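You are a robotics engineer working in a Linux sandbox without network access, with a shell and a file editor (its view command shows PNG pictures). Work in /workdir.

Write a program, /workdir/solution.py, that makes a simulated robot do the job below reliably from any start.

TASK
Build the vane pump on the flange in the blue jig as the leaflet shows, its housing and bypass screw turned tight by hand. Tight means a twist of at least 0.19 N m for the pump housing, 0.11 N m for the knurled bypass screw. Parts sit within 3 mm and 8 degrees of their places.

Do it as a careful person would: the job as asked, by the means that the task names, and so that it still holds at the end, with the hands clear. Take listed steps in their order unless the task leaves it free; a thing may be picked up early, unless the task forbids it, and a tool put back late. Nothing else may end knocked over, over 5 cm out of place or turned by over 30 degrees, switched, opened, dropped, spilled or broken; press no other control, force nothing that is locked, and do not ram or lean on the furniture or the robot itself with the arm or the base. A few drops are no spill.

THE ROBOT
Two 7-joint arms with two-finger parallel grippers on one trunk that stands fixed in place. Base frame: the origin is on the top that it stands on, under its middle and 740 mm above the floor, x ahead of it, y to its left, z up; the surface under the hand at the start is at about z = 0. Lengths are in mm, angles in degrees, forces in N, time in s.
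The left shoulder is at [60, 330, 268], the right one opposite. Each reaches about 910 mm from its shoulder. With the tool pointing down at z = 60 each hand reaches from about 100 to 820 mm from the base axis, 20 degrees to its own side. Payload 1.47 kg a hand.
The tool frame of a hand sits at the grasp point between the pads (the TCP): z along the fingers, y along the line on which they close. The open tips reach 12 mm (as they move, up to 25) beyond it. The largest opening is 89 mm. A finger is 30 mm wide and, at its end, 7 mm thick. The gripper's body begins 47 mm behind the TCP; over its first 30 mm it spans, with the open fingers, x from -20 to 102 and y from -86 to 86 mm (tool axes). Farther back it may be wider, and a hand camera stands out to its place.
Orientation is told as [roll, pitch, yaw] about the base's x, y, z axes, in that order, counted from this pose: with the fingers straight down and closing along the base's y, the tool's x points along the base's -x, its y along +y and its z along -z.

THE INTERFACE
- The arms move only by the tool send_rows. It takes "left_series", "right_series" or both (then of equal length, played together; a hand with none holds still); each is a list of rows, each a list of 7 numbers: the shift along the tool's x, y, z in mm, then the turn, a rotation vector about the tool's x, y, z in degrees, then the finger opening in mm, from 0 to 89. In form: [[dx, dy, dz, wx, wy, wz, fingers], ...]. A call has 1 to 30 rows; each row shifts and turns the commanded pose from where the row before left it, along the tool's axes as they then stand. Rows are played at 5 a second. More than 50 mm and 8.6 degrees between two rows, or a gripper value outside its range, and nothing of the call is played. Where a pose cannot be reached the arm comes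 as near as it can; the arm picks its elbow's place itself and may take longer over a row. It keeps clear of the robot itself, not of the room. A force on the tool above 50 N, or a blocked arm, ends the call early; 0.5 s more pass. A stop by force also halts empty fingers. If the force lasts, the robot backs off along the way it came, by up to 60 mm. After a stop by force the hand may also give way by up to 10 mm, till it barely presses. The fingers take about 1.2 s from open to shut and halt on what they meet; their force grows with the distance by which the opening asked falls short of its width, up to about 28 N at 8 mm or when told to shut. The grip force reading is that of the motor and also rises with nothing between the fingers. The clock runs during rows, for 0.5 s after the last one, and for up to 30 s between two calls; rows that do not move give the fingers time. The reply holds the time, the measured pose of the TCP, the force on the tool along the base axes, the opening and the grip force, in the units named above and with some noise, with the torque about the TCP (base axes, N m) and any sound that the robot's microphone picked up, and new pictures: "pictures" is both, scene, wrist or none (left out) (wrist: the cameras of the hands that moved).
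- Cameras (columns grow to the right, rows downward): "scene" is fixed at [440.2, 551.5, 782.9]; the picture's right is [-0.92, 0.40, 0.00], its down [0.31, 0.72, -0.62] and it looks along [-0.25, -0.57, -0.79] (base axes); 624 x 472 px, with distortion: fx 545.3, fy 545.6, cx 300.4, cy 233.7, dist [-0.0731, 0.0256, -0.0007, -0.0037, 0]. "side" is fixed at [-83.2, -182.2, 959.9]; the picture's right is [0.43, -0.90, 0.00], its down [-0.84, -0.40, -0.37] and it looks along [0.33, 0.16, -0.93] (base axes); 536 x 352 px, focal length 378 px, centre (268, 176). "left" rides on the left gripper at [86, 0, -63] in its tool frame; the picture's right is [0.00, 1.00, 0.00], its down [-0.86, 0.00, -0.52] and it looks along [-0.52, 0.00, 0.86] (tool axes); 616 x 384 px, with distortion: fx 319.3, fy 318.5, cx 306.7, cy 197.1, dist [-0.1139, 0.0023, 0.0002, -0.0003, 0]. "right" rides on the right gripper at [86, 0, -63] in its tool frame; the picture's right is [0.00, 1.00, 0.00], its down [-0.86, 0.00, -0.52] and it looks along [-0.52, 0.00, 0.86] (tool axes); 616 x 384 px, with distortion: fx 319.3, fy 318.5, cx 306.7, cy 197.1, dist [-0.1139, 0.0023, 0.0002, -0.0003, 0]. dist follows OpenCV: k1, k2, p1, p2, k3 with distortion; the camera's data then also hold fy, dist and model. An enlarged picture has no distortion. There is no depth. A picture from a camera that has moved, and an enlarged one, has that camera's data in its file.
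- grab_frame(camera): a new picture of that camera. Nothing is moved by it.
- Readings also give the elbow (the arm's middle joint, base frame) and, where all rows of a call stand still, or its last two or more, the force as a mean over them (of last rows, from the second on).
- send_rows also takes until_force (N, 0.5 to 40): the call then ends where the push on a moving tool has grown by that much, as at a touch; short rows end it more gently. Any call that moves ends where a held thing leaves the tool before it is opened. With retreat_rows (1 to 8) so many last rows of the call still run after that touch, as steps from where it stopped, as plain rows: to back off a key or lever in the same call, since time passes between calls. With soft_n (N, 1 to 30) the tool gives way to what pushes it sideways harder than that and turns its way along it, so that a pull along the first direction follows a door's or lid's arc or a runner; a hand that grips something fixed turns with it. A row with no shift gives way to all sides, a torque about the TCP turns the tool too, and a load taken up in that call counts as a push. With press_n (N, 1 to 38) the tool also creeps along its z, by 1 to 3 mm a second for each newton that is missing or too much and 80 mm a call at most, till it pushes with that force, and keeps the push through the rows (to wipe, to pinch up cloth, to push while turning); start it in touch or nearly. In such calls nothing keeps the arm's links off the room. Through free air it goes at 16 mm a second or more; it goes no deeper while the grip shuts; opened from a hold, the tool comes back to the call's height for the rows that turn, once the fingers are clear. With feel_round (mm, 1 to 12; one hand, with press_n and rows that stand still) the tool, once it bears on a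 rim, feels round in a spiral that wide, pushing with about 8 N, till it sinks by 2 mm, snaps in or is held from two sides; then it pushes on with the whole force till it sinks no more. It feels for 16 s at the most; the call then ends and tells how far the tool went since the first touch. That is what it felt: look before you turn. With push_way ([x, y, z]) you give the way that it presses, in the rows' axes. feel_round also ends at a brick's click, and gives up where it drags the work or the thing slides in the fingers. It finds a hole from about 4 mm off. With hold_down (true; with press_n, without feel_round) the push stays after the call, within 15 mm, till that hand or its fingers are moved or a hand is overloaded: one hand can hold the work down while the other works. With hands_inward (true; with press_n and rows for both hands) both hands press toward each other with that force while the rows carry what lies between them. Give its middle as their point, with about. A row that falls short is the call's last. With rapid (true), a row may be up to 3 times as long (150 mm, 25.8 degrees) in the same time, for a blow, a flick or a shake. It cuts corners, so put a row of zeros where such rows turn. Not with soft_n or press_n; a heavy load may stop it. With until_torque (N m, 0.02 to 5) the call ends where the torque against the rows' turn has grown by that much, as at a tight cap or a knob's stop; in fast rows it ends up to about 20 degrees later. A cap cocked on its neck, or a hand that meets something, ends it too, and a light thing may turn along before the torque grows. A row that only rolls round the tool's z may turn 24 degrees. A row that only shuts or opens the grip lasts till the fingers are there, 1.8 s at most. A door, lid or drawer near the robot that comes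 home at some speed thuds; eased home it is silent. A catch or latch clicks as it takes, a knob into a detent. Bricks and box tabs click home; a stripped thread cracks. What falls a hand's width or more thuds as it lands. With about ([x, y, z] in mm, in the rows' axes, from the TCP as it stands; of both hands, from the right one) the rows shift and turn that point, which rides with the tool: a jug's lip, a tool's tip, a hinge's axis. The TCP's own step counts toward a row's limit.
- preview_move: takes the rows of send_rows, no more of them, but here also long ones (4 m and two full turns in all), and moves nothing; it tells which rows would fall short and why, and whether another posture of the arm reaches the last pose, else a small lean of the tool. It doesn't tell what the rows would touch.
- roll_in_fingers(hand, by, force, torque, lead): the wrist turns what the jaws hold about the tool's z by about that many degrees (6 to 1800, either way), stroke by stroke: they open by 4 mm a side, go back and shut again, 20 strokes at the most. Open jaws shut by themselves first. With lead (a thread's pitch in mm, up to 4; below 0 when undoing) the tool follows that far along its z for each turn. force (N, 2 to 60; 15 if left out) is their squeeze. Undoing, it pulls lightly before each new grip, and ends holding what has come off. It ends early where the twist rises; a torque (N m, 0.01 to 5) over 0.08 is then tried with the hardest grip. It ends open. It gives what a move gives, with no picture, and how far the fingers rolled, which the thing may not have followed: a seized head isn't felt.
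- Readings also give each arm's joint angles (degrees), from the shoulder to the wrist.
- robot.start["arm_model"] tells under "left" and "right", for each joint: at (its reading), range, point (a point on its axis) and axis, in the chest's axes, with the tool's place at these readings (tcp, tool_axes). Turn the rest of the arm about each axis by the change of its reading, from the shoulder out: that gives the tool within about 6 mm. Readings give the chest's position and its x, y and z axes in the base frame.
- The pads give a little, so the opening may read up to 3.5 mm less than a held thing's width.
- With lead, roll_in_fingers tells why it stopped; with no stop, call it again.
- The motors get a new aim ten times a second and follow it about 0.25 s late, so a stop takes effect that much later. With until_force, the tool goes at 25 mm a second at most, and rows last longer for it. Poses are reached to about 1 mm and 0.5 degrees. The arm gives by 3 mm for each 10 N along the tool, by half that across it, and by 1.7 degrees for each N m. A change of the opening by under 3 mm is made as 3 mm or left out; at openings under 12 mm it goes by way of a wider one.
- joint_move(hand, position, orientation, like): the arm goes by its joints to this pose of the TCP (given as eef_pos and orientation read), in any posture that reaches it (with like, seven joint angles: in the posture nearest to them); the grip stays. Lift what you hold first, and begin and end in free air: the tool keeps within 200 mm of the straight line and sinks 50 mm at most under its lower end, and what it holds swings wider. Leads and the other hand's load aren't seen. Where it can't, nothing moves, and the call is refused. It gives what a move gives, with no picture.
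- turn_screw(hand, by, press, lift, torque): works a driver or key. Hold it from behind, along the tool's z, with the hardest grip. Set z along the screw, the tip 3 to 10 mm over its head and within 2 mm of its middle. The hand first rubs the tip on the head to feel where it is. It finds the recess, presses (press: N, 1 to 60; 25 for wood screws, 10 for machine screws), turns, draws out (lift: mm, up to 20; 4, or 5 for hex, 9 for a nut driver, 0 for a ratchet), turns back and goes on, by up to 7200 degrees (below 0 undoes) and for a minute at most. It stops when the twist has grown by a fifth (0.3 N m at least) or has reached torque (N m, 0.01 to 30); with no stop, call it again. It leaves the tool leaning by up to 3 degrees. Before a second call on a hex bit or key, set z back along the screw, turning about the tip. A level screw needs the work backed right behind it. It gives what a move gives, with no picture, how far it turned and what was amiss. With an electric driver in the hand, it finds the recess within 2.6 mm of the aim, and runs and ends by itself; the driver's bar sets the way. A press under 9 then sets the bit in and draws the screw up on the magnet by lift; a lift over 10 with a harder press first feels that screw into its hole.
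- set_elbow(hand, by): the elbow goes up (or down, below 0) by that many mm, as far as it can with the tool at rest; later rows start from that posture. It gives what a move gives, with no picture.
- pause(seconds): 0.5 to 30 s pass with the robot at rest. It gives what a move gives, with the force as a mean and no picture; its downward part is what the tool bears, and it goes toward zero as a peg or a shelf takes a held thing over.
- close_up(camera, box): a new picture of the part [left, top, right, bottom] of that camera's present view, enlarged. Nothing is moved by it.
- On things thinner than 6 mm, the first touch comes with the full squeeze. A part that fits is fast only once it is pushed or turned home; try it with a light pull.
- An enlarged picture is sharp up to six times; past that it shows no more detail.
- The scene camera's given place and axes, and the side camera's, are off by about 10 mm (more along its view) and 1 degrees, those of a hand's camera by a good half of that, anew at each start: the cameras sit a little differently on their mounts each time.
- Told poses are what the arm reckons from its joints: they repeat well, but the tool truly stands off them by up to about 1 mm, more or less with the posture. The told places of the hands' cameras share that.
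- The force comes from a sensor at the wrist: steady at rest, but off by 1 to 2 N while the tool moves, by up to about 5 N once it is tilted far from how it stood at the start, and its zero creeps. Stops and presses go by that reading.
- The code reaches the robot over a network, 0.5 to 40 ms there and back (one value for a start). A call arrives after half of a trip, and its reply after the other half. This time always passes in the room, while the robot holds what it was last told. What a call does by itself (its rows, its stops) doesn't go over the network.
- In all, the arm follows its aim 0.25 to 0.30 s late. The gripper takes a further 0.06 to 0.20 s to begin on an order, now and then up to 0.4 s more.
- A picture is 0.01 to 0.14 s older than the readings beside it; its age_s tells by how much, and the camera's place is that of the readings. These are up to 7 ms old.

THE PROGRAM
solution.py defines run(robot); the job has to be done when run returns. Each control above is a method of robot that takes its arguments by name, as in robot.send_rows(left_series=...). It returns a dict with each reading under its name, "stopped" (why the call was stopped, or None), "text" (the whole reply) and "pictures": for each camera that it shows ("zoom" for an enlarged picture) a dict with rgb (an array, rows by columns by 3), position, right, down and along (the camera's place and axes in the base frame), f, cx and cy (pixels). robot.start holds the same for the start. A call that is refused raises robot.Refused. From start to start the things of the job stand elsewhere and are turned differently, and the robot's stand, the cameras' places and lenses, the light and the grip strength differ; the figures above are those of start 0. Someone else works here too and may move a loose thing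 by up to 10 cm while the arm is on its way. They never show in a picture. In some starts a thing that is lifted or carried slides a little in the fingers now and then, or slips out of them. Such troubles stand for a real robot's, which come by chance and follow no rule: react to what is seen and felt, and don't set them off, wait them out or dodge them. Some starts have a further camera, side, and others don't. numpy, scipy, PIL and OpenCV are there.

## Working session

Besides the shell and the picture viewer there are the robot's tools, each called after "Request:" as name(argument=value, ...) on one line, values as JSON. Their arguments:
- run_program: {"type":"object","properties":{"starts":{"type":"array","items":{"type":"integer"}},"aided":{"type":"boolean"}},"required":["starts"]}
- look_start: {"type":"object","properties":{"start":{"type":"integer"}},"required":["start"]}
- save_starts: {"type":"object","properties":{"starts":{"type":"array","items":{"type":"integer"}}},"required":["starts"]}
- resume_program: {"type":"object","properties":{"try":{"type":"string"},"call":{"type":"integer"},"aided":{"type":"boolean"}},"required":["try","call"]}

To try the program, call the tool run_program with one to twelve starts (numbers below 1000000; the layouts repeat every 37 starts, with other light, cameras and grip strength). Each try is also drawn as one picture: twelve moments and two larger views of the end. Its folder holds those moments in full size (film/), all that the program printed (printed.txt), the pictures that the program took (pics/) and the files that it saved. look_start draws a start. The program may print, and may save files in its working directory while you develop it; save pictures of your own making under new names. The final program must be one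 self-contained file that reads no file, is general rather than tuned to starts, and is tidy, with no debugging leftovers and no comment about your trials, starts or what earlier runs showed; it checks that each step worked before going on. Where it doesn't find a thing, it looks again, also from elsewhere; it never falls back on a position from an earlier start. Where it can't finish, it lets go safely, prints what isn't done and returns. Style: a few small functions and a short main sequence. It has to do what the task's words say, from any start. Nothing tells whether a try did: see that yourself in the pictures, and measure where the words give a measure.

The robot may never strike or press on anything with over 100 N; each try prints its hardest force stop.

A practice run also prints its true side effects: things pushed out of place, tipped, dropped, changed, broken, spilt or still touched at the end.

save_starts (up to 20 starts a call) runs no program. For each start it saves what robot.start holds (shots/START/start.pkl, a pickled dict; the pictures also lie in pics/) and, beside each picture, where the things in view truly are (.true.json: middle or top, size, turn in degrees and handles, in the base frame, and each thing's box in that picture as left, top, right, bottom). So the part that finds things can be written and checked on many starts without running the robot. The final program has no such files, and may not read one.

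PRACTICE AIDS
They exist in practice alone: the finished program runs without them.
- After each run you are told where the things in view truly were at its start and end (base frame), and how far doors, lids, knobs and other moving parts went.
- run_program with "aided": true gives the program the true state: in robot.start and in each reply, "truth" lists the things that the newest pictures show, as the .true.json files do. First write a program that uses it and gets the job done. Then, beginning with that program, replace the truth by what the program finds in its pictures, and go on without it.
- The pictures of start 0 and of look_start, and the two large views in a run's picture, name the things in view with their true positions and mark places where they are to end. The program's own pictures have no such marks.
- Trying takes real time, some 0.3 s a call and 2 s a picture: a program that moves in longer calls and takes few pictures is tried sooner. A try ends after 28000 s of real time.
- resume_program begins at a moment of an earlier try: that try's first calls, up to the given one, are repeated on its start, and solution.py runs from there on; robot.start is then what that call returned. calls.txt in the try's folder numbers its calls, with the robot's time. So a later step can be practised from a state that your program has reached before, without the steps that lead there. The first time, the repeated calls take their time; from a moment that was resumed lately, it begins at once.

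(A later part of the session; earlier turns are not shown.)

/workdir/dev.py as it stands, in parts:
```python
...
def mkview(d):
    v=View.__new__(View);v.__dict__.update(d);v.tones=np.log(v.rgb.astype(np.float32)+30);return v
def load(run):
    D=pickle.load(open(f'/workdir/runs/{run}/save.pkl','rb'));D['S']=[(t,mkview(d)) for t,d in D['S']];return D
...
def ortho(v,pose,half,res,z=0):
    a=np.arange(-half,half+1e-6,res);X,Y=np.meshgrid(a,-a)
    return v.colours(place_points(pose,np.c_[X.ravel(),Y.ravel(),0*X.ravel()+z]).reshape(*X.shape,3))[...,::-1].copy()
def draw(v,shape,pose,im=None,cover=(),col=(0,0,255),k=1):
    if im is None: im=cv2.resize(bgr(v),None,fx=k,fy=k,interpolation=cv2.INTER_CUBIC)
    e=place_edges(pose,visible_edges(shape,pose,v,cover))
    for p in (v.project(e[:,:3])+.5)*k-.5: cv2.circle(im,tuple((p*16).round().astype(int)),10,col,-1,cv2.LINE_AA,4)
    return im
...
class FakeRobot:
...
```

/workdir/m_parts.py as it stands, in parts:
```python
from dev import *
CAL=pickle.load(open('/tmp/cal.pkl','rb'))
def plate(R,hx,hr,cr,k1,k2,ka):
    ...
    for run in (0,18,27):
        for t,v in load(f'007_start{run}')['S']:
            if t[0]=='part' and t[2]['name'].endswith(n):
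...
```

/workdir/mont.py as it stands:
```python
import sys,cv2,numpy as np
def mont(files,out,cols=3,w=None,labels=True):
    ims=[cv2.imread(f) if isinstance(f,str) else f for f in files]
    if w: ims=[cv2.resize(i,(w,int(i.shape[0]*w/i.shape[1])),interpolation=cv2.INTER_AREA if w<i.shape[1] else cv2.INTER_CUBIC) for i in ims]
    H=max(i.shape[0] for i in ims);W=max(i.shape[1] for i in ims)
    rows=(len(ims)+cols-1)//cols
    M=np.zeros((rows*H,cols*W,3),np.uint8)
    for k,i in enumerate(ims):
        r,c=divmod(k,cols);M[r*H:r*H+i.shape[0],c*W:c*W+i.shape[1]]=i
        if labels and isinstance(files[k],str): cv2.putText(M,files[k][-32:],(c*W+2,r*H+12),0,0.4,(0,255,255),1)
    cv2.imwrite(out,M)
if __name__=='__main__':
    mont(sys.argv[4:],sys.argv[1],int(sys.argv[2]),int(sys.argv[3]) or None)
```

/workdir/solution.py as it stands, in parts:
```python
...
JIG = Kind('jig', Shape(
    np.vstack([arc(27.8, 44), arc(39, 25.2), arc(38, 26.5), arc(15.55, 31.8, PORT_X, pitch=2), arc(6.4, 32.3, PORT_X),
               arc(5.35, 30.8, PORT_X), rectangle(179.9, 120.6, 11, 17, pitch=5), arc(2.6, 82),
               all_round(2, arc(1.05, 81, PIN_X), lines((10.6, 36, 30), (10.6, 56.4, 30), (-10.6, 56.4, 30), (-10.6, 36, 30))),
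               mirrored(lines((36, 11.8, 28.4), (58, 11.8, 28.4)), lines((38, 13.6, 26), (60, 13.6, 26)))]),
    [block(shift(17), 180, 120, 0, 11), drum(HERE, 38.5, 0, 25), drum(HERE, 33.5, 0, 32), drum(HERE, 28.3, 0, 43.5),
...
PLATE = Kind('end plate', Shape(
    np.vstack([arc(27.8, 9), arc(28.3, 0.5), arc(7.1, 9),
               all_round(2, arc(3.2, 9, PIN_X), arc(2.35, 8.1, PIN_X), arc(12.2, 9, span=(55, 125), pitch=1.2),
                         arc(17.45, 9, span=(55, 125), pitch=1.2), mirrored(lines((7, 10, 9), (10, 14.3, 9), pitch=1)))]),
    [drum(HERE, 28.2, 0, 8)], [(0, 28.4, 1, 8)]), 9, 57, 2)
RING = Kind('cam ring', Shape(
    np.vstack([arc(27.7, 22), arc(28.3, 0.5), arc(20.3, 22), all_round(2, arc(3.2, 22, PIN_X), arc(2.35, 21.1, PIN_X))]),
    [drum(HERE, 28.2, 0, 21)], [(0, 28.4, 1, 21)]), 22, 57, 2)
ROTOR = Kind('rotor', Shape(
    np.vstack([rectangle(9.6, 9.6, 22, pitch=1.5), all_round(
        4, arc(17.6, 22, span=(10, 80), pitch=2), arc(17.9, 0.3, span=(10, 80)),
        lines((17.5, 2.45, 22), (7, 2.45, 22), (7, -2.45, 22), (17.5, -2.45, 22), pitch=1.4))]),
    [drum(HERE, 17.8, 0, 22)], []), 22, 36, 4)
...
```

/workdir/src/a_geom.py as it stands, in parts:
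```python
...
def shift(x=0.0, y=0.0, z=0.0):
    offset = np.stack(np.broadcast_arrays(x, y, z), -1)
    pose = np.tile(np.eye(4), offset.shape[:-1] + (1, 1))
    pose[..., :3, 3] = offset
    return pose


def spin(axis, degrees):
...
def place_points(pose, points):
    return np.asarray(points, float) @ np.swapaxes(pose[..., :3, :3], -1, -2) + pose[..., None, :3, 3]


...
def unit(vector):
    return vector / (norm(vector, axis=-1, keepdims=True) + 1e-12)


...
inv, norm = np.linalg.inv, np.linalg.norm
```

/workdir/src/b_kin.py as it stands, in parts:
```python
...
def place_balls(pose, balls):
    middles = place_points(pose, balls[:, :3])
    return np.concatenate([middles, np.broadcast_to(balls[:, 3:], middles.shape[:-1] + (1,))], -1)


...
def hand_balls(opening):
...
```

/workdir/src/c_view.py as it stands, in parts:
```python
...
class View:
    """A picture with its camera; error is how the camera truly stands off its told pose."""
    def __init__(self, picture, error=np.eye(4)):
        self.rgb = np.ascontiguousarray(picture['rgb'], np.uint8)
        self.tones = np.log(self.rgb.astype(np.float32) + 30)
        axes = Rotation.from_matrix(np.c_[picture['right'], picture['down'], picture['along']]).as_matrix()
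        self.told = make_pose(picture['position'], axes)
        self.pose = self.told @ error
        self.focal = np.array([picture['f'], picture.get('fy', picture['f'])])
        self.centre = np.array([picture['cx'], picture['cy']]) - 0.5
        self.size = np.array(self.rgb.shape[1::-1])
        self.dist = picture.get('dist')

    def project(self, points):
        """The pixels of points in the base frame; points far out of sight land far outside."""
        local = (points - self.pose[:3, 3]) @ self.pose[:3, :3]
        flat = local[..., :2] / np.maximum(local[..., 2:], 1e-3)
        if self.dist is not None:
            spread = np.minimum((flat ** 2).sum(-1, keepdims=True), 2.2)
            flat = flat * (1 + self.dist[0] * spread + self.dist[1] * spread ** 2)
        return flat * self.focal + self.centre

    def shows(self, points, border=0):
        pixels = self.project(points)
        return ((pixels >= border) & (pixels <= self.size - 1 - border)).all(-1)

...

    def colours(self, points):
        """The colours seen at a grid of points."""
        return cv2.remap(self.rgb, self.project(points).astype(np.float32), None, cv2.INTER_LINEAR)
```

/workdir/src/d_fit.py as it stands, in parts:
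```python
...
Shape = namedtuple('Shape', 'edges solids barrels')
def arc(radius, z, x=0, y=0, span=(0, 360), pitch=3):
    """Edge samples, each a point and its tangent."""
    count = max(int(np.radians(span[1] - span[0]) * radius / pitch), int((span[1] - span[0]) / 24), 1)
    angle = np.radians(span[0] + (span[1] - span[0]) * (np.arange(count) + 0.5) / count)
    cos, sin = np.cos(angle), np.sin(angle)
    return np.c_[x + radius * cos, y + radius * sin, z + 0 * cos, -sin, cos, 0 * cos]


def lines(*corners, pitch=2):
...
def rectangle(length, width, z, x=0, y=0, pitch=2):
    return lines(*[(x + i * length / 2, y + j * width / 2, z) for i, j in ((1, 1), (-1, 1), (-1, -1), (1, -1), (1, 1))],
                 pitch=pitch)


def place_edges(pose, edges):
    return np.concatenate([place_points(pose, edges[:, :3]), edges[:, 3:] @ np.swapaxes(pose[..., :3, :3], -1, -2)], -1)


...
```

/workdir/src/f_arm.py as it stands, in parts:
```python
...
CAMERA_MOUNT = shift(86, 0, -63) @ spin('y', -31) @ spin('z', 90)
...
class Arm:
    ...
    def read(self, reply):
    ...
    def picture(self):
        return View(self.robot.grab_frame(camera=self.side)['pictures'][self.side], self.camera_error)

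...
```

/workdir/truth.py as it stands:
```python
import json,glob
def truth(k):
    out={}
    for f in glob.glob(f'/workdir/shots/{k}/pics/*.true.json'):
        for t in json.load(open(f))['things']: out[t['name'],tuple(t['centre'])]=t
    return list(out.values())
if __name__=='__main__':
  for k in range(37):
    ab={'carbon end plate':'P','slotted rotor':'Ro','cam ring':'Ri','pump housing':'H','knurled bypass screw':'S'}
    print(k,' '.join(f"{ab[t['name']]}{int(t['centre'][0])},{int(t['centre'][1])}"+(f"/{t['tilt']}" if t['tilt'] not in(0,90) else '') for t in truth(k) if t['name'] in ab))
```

View /workdir/pics/m23.png

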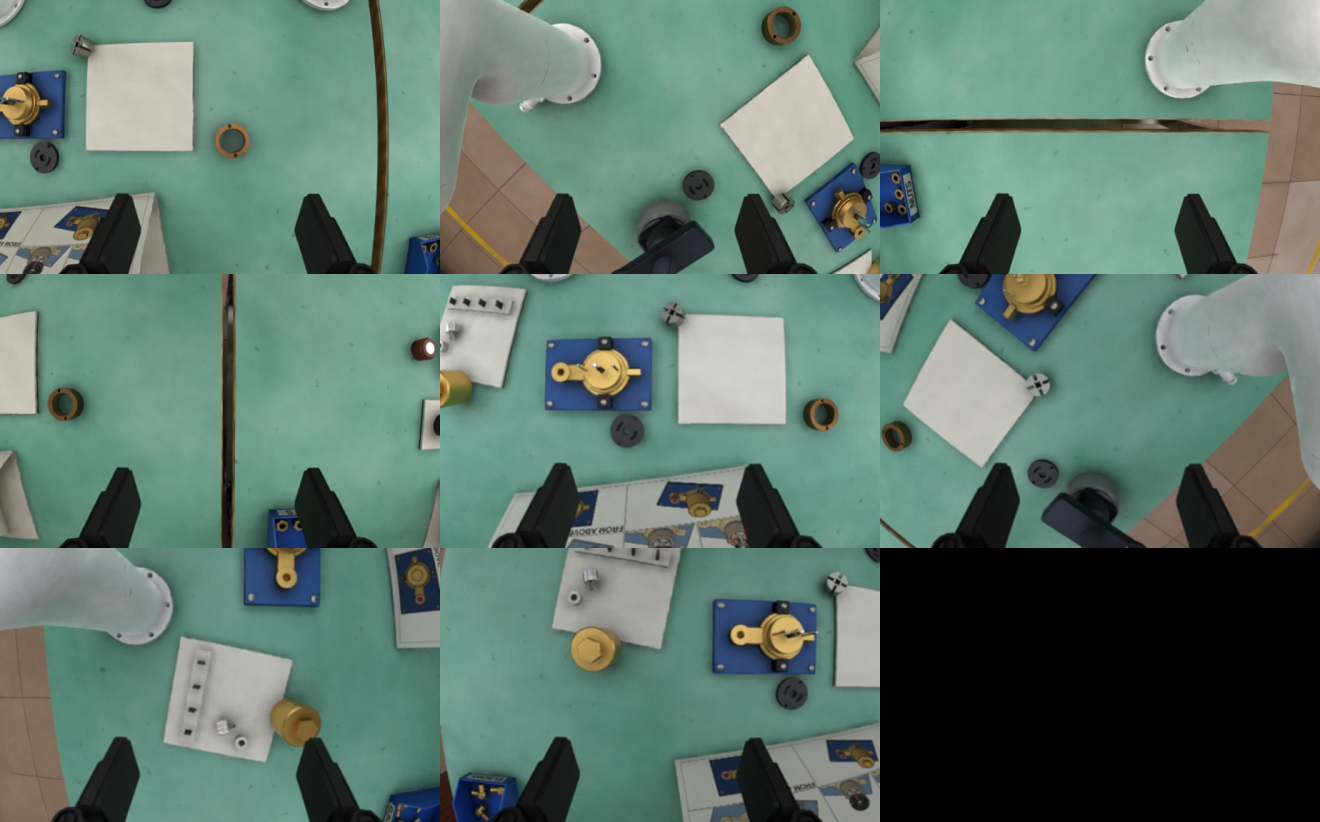

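```bash
cd /workdir && python - <<'EOF'
s=open('src/c_view.py').read()
a=s.index("    def colours(self")
s=s[:a]+'''    def sample(self, image, points):
        """The values of an image of this view's size at a grid of points."""
        return cv2.remap(image, self.project(points).astype(np.float32), None, cv2.INTER_LINEAR)

    def mask_out(self, balls):
        """Notes where the balls stand in the way."""
        pixels = np.dstack(np.meshgrid(*map(np.arange, self.size)))[::4, ::4]
        flat = (pixels - self.centre) / self.focal
        flat *= 1 - self.dist[0] * (flat ** 2).sum(-1, keepdims=True)
        rays = unit(np.dstack([flat, np.ones(flat.shape[:2])]))
        middles = place_points(inv(self.pose), balls[:, :3])
        clear = (np.maximum(rays @ middles.T, 0) ** 2 < (middles ** 2).sum(1) - (balls[:, 3] + 3) ** 2) | (middles[:, 2] < 20)
        self.clear = cv2.erode(cv2.resize(np.float32(clear.all(-1)), self.size), np.ones((7, 7)), borderValue=0)


def edge_field(tones, faint=0.02):
    """The edges of a picture as complex numbers: at twice the angle of their normal, and 1 long where they are clear."""
    smooth = cv2.GaussianBlur(tones, None, 0.7)
    field = ((cv2.Sobel(smooth, -1, 1, 0, scale=1 / 8) + 1j * cv2.Sobel(smooth, -1, 0, 1, scale=1 / 8)) ** 2).sum(-1)
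    return field / (0.5 * abs(field) + 0.5 * cv2.dilate(abs(field), np.ones((3, 3))) + faint ** 2)
'''
s=s.replace("self.dist = picture.get('dist')","self.dist = picture.get('dist', (0, 0))\n        self.clear = None")
s=s.replace('''        if self.dist is not None:
            spread = np.minimum((flat ** 2).sum(-1, keepdims=True), 2.2)
            flat = flat * (1 + self.dist[0] * spread + self.dist[1] * spread ** 2)
        return flat * self.focal + self.centre
''','''        spread = np.minimum(flat[..., :1] ** 2 + flat[..., 1:] ** 2, 2.2)
        return flat * (1 + self.dist[0] * spread + self.dist[1] * spread ** 2) * self.focal + self.centre
''')
open('src/c_view.py','w').write(s)
s=open('dev.py').read()
s=s.replace("v.tones=np.log(v.rgb.astype(np.float32)+30);return v","v.tones=np.log(v.rgb.astype(np.float32)+30);v.dist=(0,0) if v.dist is None else v.dist;return v").replace("v.colours(","v.sample(v.rgb,")
open('dev.py','w').write(s)
EOF
cat > t2.py <<'EOF'
from dev import *
from scipy import signal
from truth import truth
def plan_view(views, z, cell):
    x, y = np.meshgrid(np.arange(-150, 700, cell), np.arange(-750, 750, cell))
    points = np.float32(np.dstack([x, y, z + 0 * x]))
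    total, weights = 0, 0.02
    for view in views:
        weight = view.sample(view.clear, points) * unit(view.pose[:3, 3] - points)[..., 2] ** 6
        total, weights = total + weight * edge_field(view.sample(view.tones, points)), weights + weight
    return points, np.complex64(total / weights)
def scan(views, edges, yaws, cell, floors=(0,8)):
    found=[]
    for floor in floors:
        points, field = plan_view(views, edges[:,2].mean()+floor, cell)
        half=int(norm(edges[:,:2],axis=1).max()/cell)+4;sc=[]
        for yaw in yaws:
            e=place_edges(spin('z',yaw),edges);t=np.zeros((2*half+1,)*2,np.complex64)
            c,r=np.rint(half-e[:,:2]/cell).astype(int).T
            np.add.at(t,(r,c),-(e[:,3]-1j*e[:,4])**2/len(e))
            sc.append(signal.fftconvolve(field,ndimage.gaussian_filter(t,.5),'same').real)
        sc=np.array(sc);b=sc.max(0)
        for r,c in np.argwhere((b==cv2.dilate(b,np.ones((15,15))))&(b>.08)): found.append((b[r,c],*points[r,c,:2],floor,yaws[sc[:,r,c].argmax()]))
    out=[]
    for f in sorted(found,reverse=True):
        if all(np.hypot(f[1]-o[1],f[2]-o[2])>half*cell*.7 for o in out): out.append(f)
        if len(out)>30:break
    return np.array(out),field
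top=lambda K,z:K.shape.edges[abs(K.shape.edges[:,2]-z)<.7]
T={'jig':(top(JIG,10.5),np.arange(-180,0,4),3,(0,)),'board':(BOARD.shape.edges,np.arange(0,90,3),3,(0,)),'leaflet':(LEAFLET.shape.edges,np.arange(-21,22,1.5),3,(0,)),
'plate':(top(PLATE,9),np.arange(0,180,20),1.5),'ring':(top(RING,22.4),[0],1.5),'rotor':(top(ROTOR,21.6),np.arange(0,90,15),1.5),'housing':(arc(32.5,54),[0],1.5),
'screw':(np.vstack([rectangle(24,16,12,0,-7),lines((-4.6,1,12),(-4.6,15,12),(4.6,15,12),(4.6,1,12))]+[lines((x,-15,12),(x,1,12)) for x in (-6,0,6)]),np.arange(0,360,20),1.5)}
if __name__=='__main__':
  CAL=pickle.load(open('/tmp/cal.pkl','rb'))
  for run in (0,18,27):
    V=[]
    for t,v in load(f'007_start{run}')['S']:
        if t[0]=='survey':
            v.pose=v.told@CAL[run,t[1]]@shift(z=-3.8);tool=v.told@inv(CAMERA_MOUNT);v.mask_out(np.vstack([place_balls(tool,hand_balls(89))]+[(60,s*330,z,50) for s in (1,-1) for z in range(30,300,30)]));V.append(v)
    for n,a in T.items():
        t0=time.time();o,f=scan(V,*a);tt=[t['centre'] for t in truth(run) if t['name'].endswith(n)]
        print(run,n,round(time.time()-t0,1),' '.join(f"{'*' if any(np.hypot(c[0]-p[1],c[1]-p[2])<12 for c in tt) else ''}{p[0]:.2f}@{p[1]:.0f},{p[2]:.0f}" for p in o[:6]))
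EOF
python t2.py
```

```text
0 jig 0.6 0.59@249,30 0.57@279,-216 0.47@267,198 0.36@597,-498 0.34@546,84 0.34@342,-675
0 board 0.5 *0.71@249,-237 *0.66@252,231 0.46@279,12 0.37@516,63 0.35@579,-522 0.33@318,-708
0 leaflet 0.5 *0.61@513,-60 0.39@252,129 0.35@255,345 0.32@261,-351 0.32@297,-114 0.30@585,-381
0 plate 2.6 *0.48@128,21 *0.47@252,316 0.29@342,46 0.27@22,198 0.24@532,-532 0.22@250,-36
0 ring 2.4 *0.57@342,45 0.36@30,198 0.28@250,320 0.25@128,30 0.23@278,-258 0.22@250,-39
0 rotor 2.6 *0.43@22,198 0.18@128,27 0.16@458,32 0.16@506,-58 0.16@596,-470 0.15@502,114
0 housing 2.5 *0.65@348,-114 0.43@132,50 0.34@34,-36 0.33@435,-620 0.30@246,327 0.29@34,198
0 screw 3.1 0.30@531,-477 0.30@507,-460 0.28@426,-170 0.28@507,-486 0.28@549,-525 0.28@398,680
18 jig 0.6 0.61@243,-480 0.61@300,-219 0.44@306,-36 0.41@6,510 0.36@423,-222 0.33@-45,348
18 board 0.4 *0.71@210,-492 *0.65@288,-6 0.43@330,-237 0.38@-15,543 0.32@-18,357 0.31@447,543
18 leaflet 0.4 *0.60@570,-171 0.50@-18,240 0.50@-21,-480 0.46@330,-123 0.46@-21,-258 0.45@-18,636
18 plate 2.8 *0.41@396,-184 *0.39@99,22 0.32@366,154 0.25@168,-424 0.22@566,-736 0.22@144,-546
18 ring 2.2 *0.46@368,154 0.31@330,-531 0.29@394,-183 0.24@102,36 0.23@303,-296 0.22@172,-416
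18 rotor 2.5 *0.34@198,-110 0.19@300,-291 0.17@558,592 0.17@230,-546 0.16@501,-92 0.16@-32,-2
18 housing 2.3 *0.74@326,-518 0.37@108,51 0.34@34,-36 0.33@368,152 0.32@96,-12 0.31@306,-222
18 screw 3.0 *0.27@212,-531 0.26@554,-736 0.26@30,438 0.26@108,438 0.26@578,-726 0.25@170,-410
27 jig 0.6 0.60@267,-117 0.60@252,129 0.56@261,381 0.38@342,-579 0.37@612,-396 0.34@57,-453
27 board 0.5 *0.72@243,351 0.69@237,-135 0.40@48,-609 0.36@222,111 0.33@411,-423 0.30@234,-609
27 leaflet 0.5 *0.45@564,45 0.40@243,234 0.34@582,-123 0.34@237,-729 0.34@516,-729 0.32@243,465
27 plate 2.9 *0.51@148,507 0.41@136,192 *0.37@380,100 0.24@-20,220 0.20@190,-198 0.20@284,-190
27 ring 2.3 *0.57@138,192 0.35@152,501 0.29@-8,220 0.27@380,102 0.22@284,-190 0.22@542,196
27 rotor 2.7 *0.54@-16,220 0.22@591,-434 0.19@586,-368 0.17@483,118 0.17@528,-369 0.17@531,-392
27 housing 2.3 *0.63@363,-82 0.58@140,192 0.52@156,494 0.32@380,105 0.30@33,-33 0.29@261,134
27 screw 3.0 0.30@548,-424 *0.29@370,-182 0.29@534,-376 0.28@516,-358 0.27@524,-392 0.27@506,-380
```

```bash
cd /workdir && cat > t3.py <<'EOF'
from dev import *
from truth import truth
seen=set()
for k in range(37):
    for t in truth(k):
        if t['name'] not in seen: seen.add(t['name']);print(k,{a:b for a,b in t.items() if a!='box'})
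CAL=pickle.load(open('/tmp/cal.pkl','rb'))
for run in (0,18,27):
    out={}
    for t,v in load(f'007_start{run}')['S']:
        if t[0]=='survey':
            v.pose=v.told@CAL[run,t[1]]@shift(z=-3.8);T=v.tones.reshape(-1,3);g=T[:,1]-T[:,0];mat=np.median(T[(g>np.percentile(g,60))&(T[:,1]>T[:,2]-.1)],0);out.setdefault('mat',[]).append(mat)
            for th in truth(run)+[dict(name='jig',centre={0:[250,13],18:[300,-237],27:[250,112]}[run],foot_top_z=[0,11],size=[130,130])]:
                P=arc(min(th['size'][:2])*.42,th['foot_top_z'][1]*(.75 if 'hous' in th['name'] else 1),*th['centre'][:2])[:,:3]
                if v.shows(P,30).all() and v.project(P)[:,1].max()<260: out.setdefault(th['name'],[]).append(np.median(v.sample(v.tones,P[None])[0],0)-mat)
    print(run,{n[-6:]:np.round([m[0]-m[1],m[1],m[2]-m[1]],2).astype(float).round(2).tolist() for n,a in out.items() for m in [np.median(a,0)]})
# leaflet geometry from scene pictures
ims=[]
for k in (0,5,12,18):
    v=View(FakeRobot(k).start['pictures']['scene']);t=[t for t in truth(k) if t['name']=='leaflet'][0];L=shift(*t['centre'][:2])@spin('z',t['yaw']+90)
    sh=Shape(np.vstack([rectangle(193,420,2,pitch=9),lines((-96,210,2),(57,210,265),(57,-210,265),(-96,-210,2),pitch=9)]),[],[]);ims.append(draw(v,sh,L)[:420,:330])
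mont(ims,'pics/m24.png',4)
EOF
python t3.py
```

```text
0 {'name': 'carbon end plate', 'centre': [250.0, 318.0, 13.0], 'size': [57.0, 57.0, 9.0], 'yaw': 176.0, 'tilt': 0, 'foot_top_z': [8.0, 17.0]}
0 {'name': 'slotted rotor', 'centre': [23.0, 200.0, 11.0], 'size': [36.0, 36.0, 22.0], 'yaw': 97.0, 'tilt': 0, 'foot_top_z': [0.0, 22.0]}
0 {'name': 'cam ring', 'centre': [342.0, 46.0, 11.0], 'size': [57.0, 57.0, 22.0], 'yaw': 49.0, 'tilt': 0, 'foot_top_z': [0.0, 22.0]}
0 {'name': 'carbon vane', 'centre': [190.0, -184.0, 19.0], 'size': [11.0, 4.0, 22.0], 'yaw': 7.0, 'tilt': 0, 'foot_top_z': [8.0, 30.0]}
0 {'name': 'pump housing', 'centre': [346.0, -117.0, 38.0], 'size': [67.0, 67.0, 69.0], 'yaw': -59.0, 'tilt': 7, 'foot_top_z': [-1.0, 78.0]}
0 {'name': 'knurled bypass screw', 'centre': [277.0, -256.0, 20.0], 'size': [25.0, 24.0, 30.0], 'yaw': -39.0, 'tilt': 90, 'foot_top_z': [8.0, 32.0]}
0 {'name': 'leaflet', 'centre': [513.0, -60.0, 133.0], 'size': [420.0, 193.0, 265.0], 'yaw': -91.0, 'tilt': 0, 'foot_top_z': [0.0, 265.0]}
0 {'name': 'kitting board', 'centre': [250.0, -238.0, 12.0], 'size': [190.0, 190.0, 23.0], 'yaw': -83.0, 'tilt': 0, 'foot_top_z': [0.0, 23.0]}
0 {'name': 'brass elbow', 'centre': [541.0, -476.0, 12.0], 'size': [32.0, 31.0, 16.0], 'yaw': -83.0, 'tilt': 0, 'foot_top_z': [4.0, 20.0]}
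8 {'name': 'parts bin', 'centre': [590.0, -450.0, 30.0], 'size': [110.0, 160.0, 60.0], 'yaw': -90.0, 'tilt': 0, 'foot_top_z': [0.0, 60.0]}
0 {'mat': [-0.29, 5.32, -0.14], ' plate': [0.3, -0.67, 0.13], 'm ring': [0.56, -0.4, -0.23], 'n vane': [0.3, -0.48, 0.09], 'ousing': [0.46, -0.0, -0.35], 'jig': [0.06, -0.6, 0.35], ' rotor': [0.28, 0.07, 0.06], ' screw': [0.31, -0.02, 0.07], ' elbow': [0.42, -0.77, 0.1]}
18 {'mat': [-0.31, 5.18, -0.11], ' plate': [0.29, -0.65, 0.13], ' rotor': [0.17, -0.02, 0.02], 'm ring': [0.55, -0.35, -0.23], ' board': [0.32, 0.24, 0.06], 'n vane': [0.32, -0.31, 0.08], 'jig': [0.06, -0.53, 0.33], 'ousing': [0.46, 0.01, -0.35], ' screw': [0.31, -0.09, 0.08]}
27 {'mat': [-0.33, 5.13, -0.08], 'n vane': [0.3, -0.5, 0.08], ' plate': [0.29, -0.65, 0.12], 'ousing': [0.46, -0.18, -0.31], ' screw': [0.18, -0.33, 0.04], 'jig': [0.04, -0.5, 0.32], ' rotor': [0.24, 0.04, 0.05], 'm ring': [0.57, -0.36, -0.23]}
```

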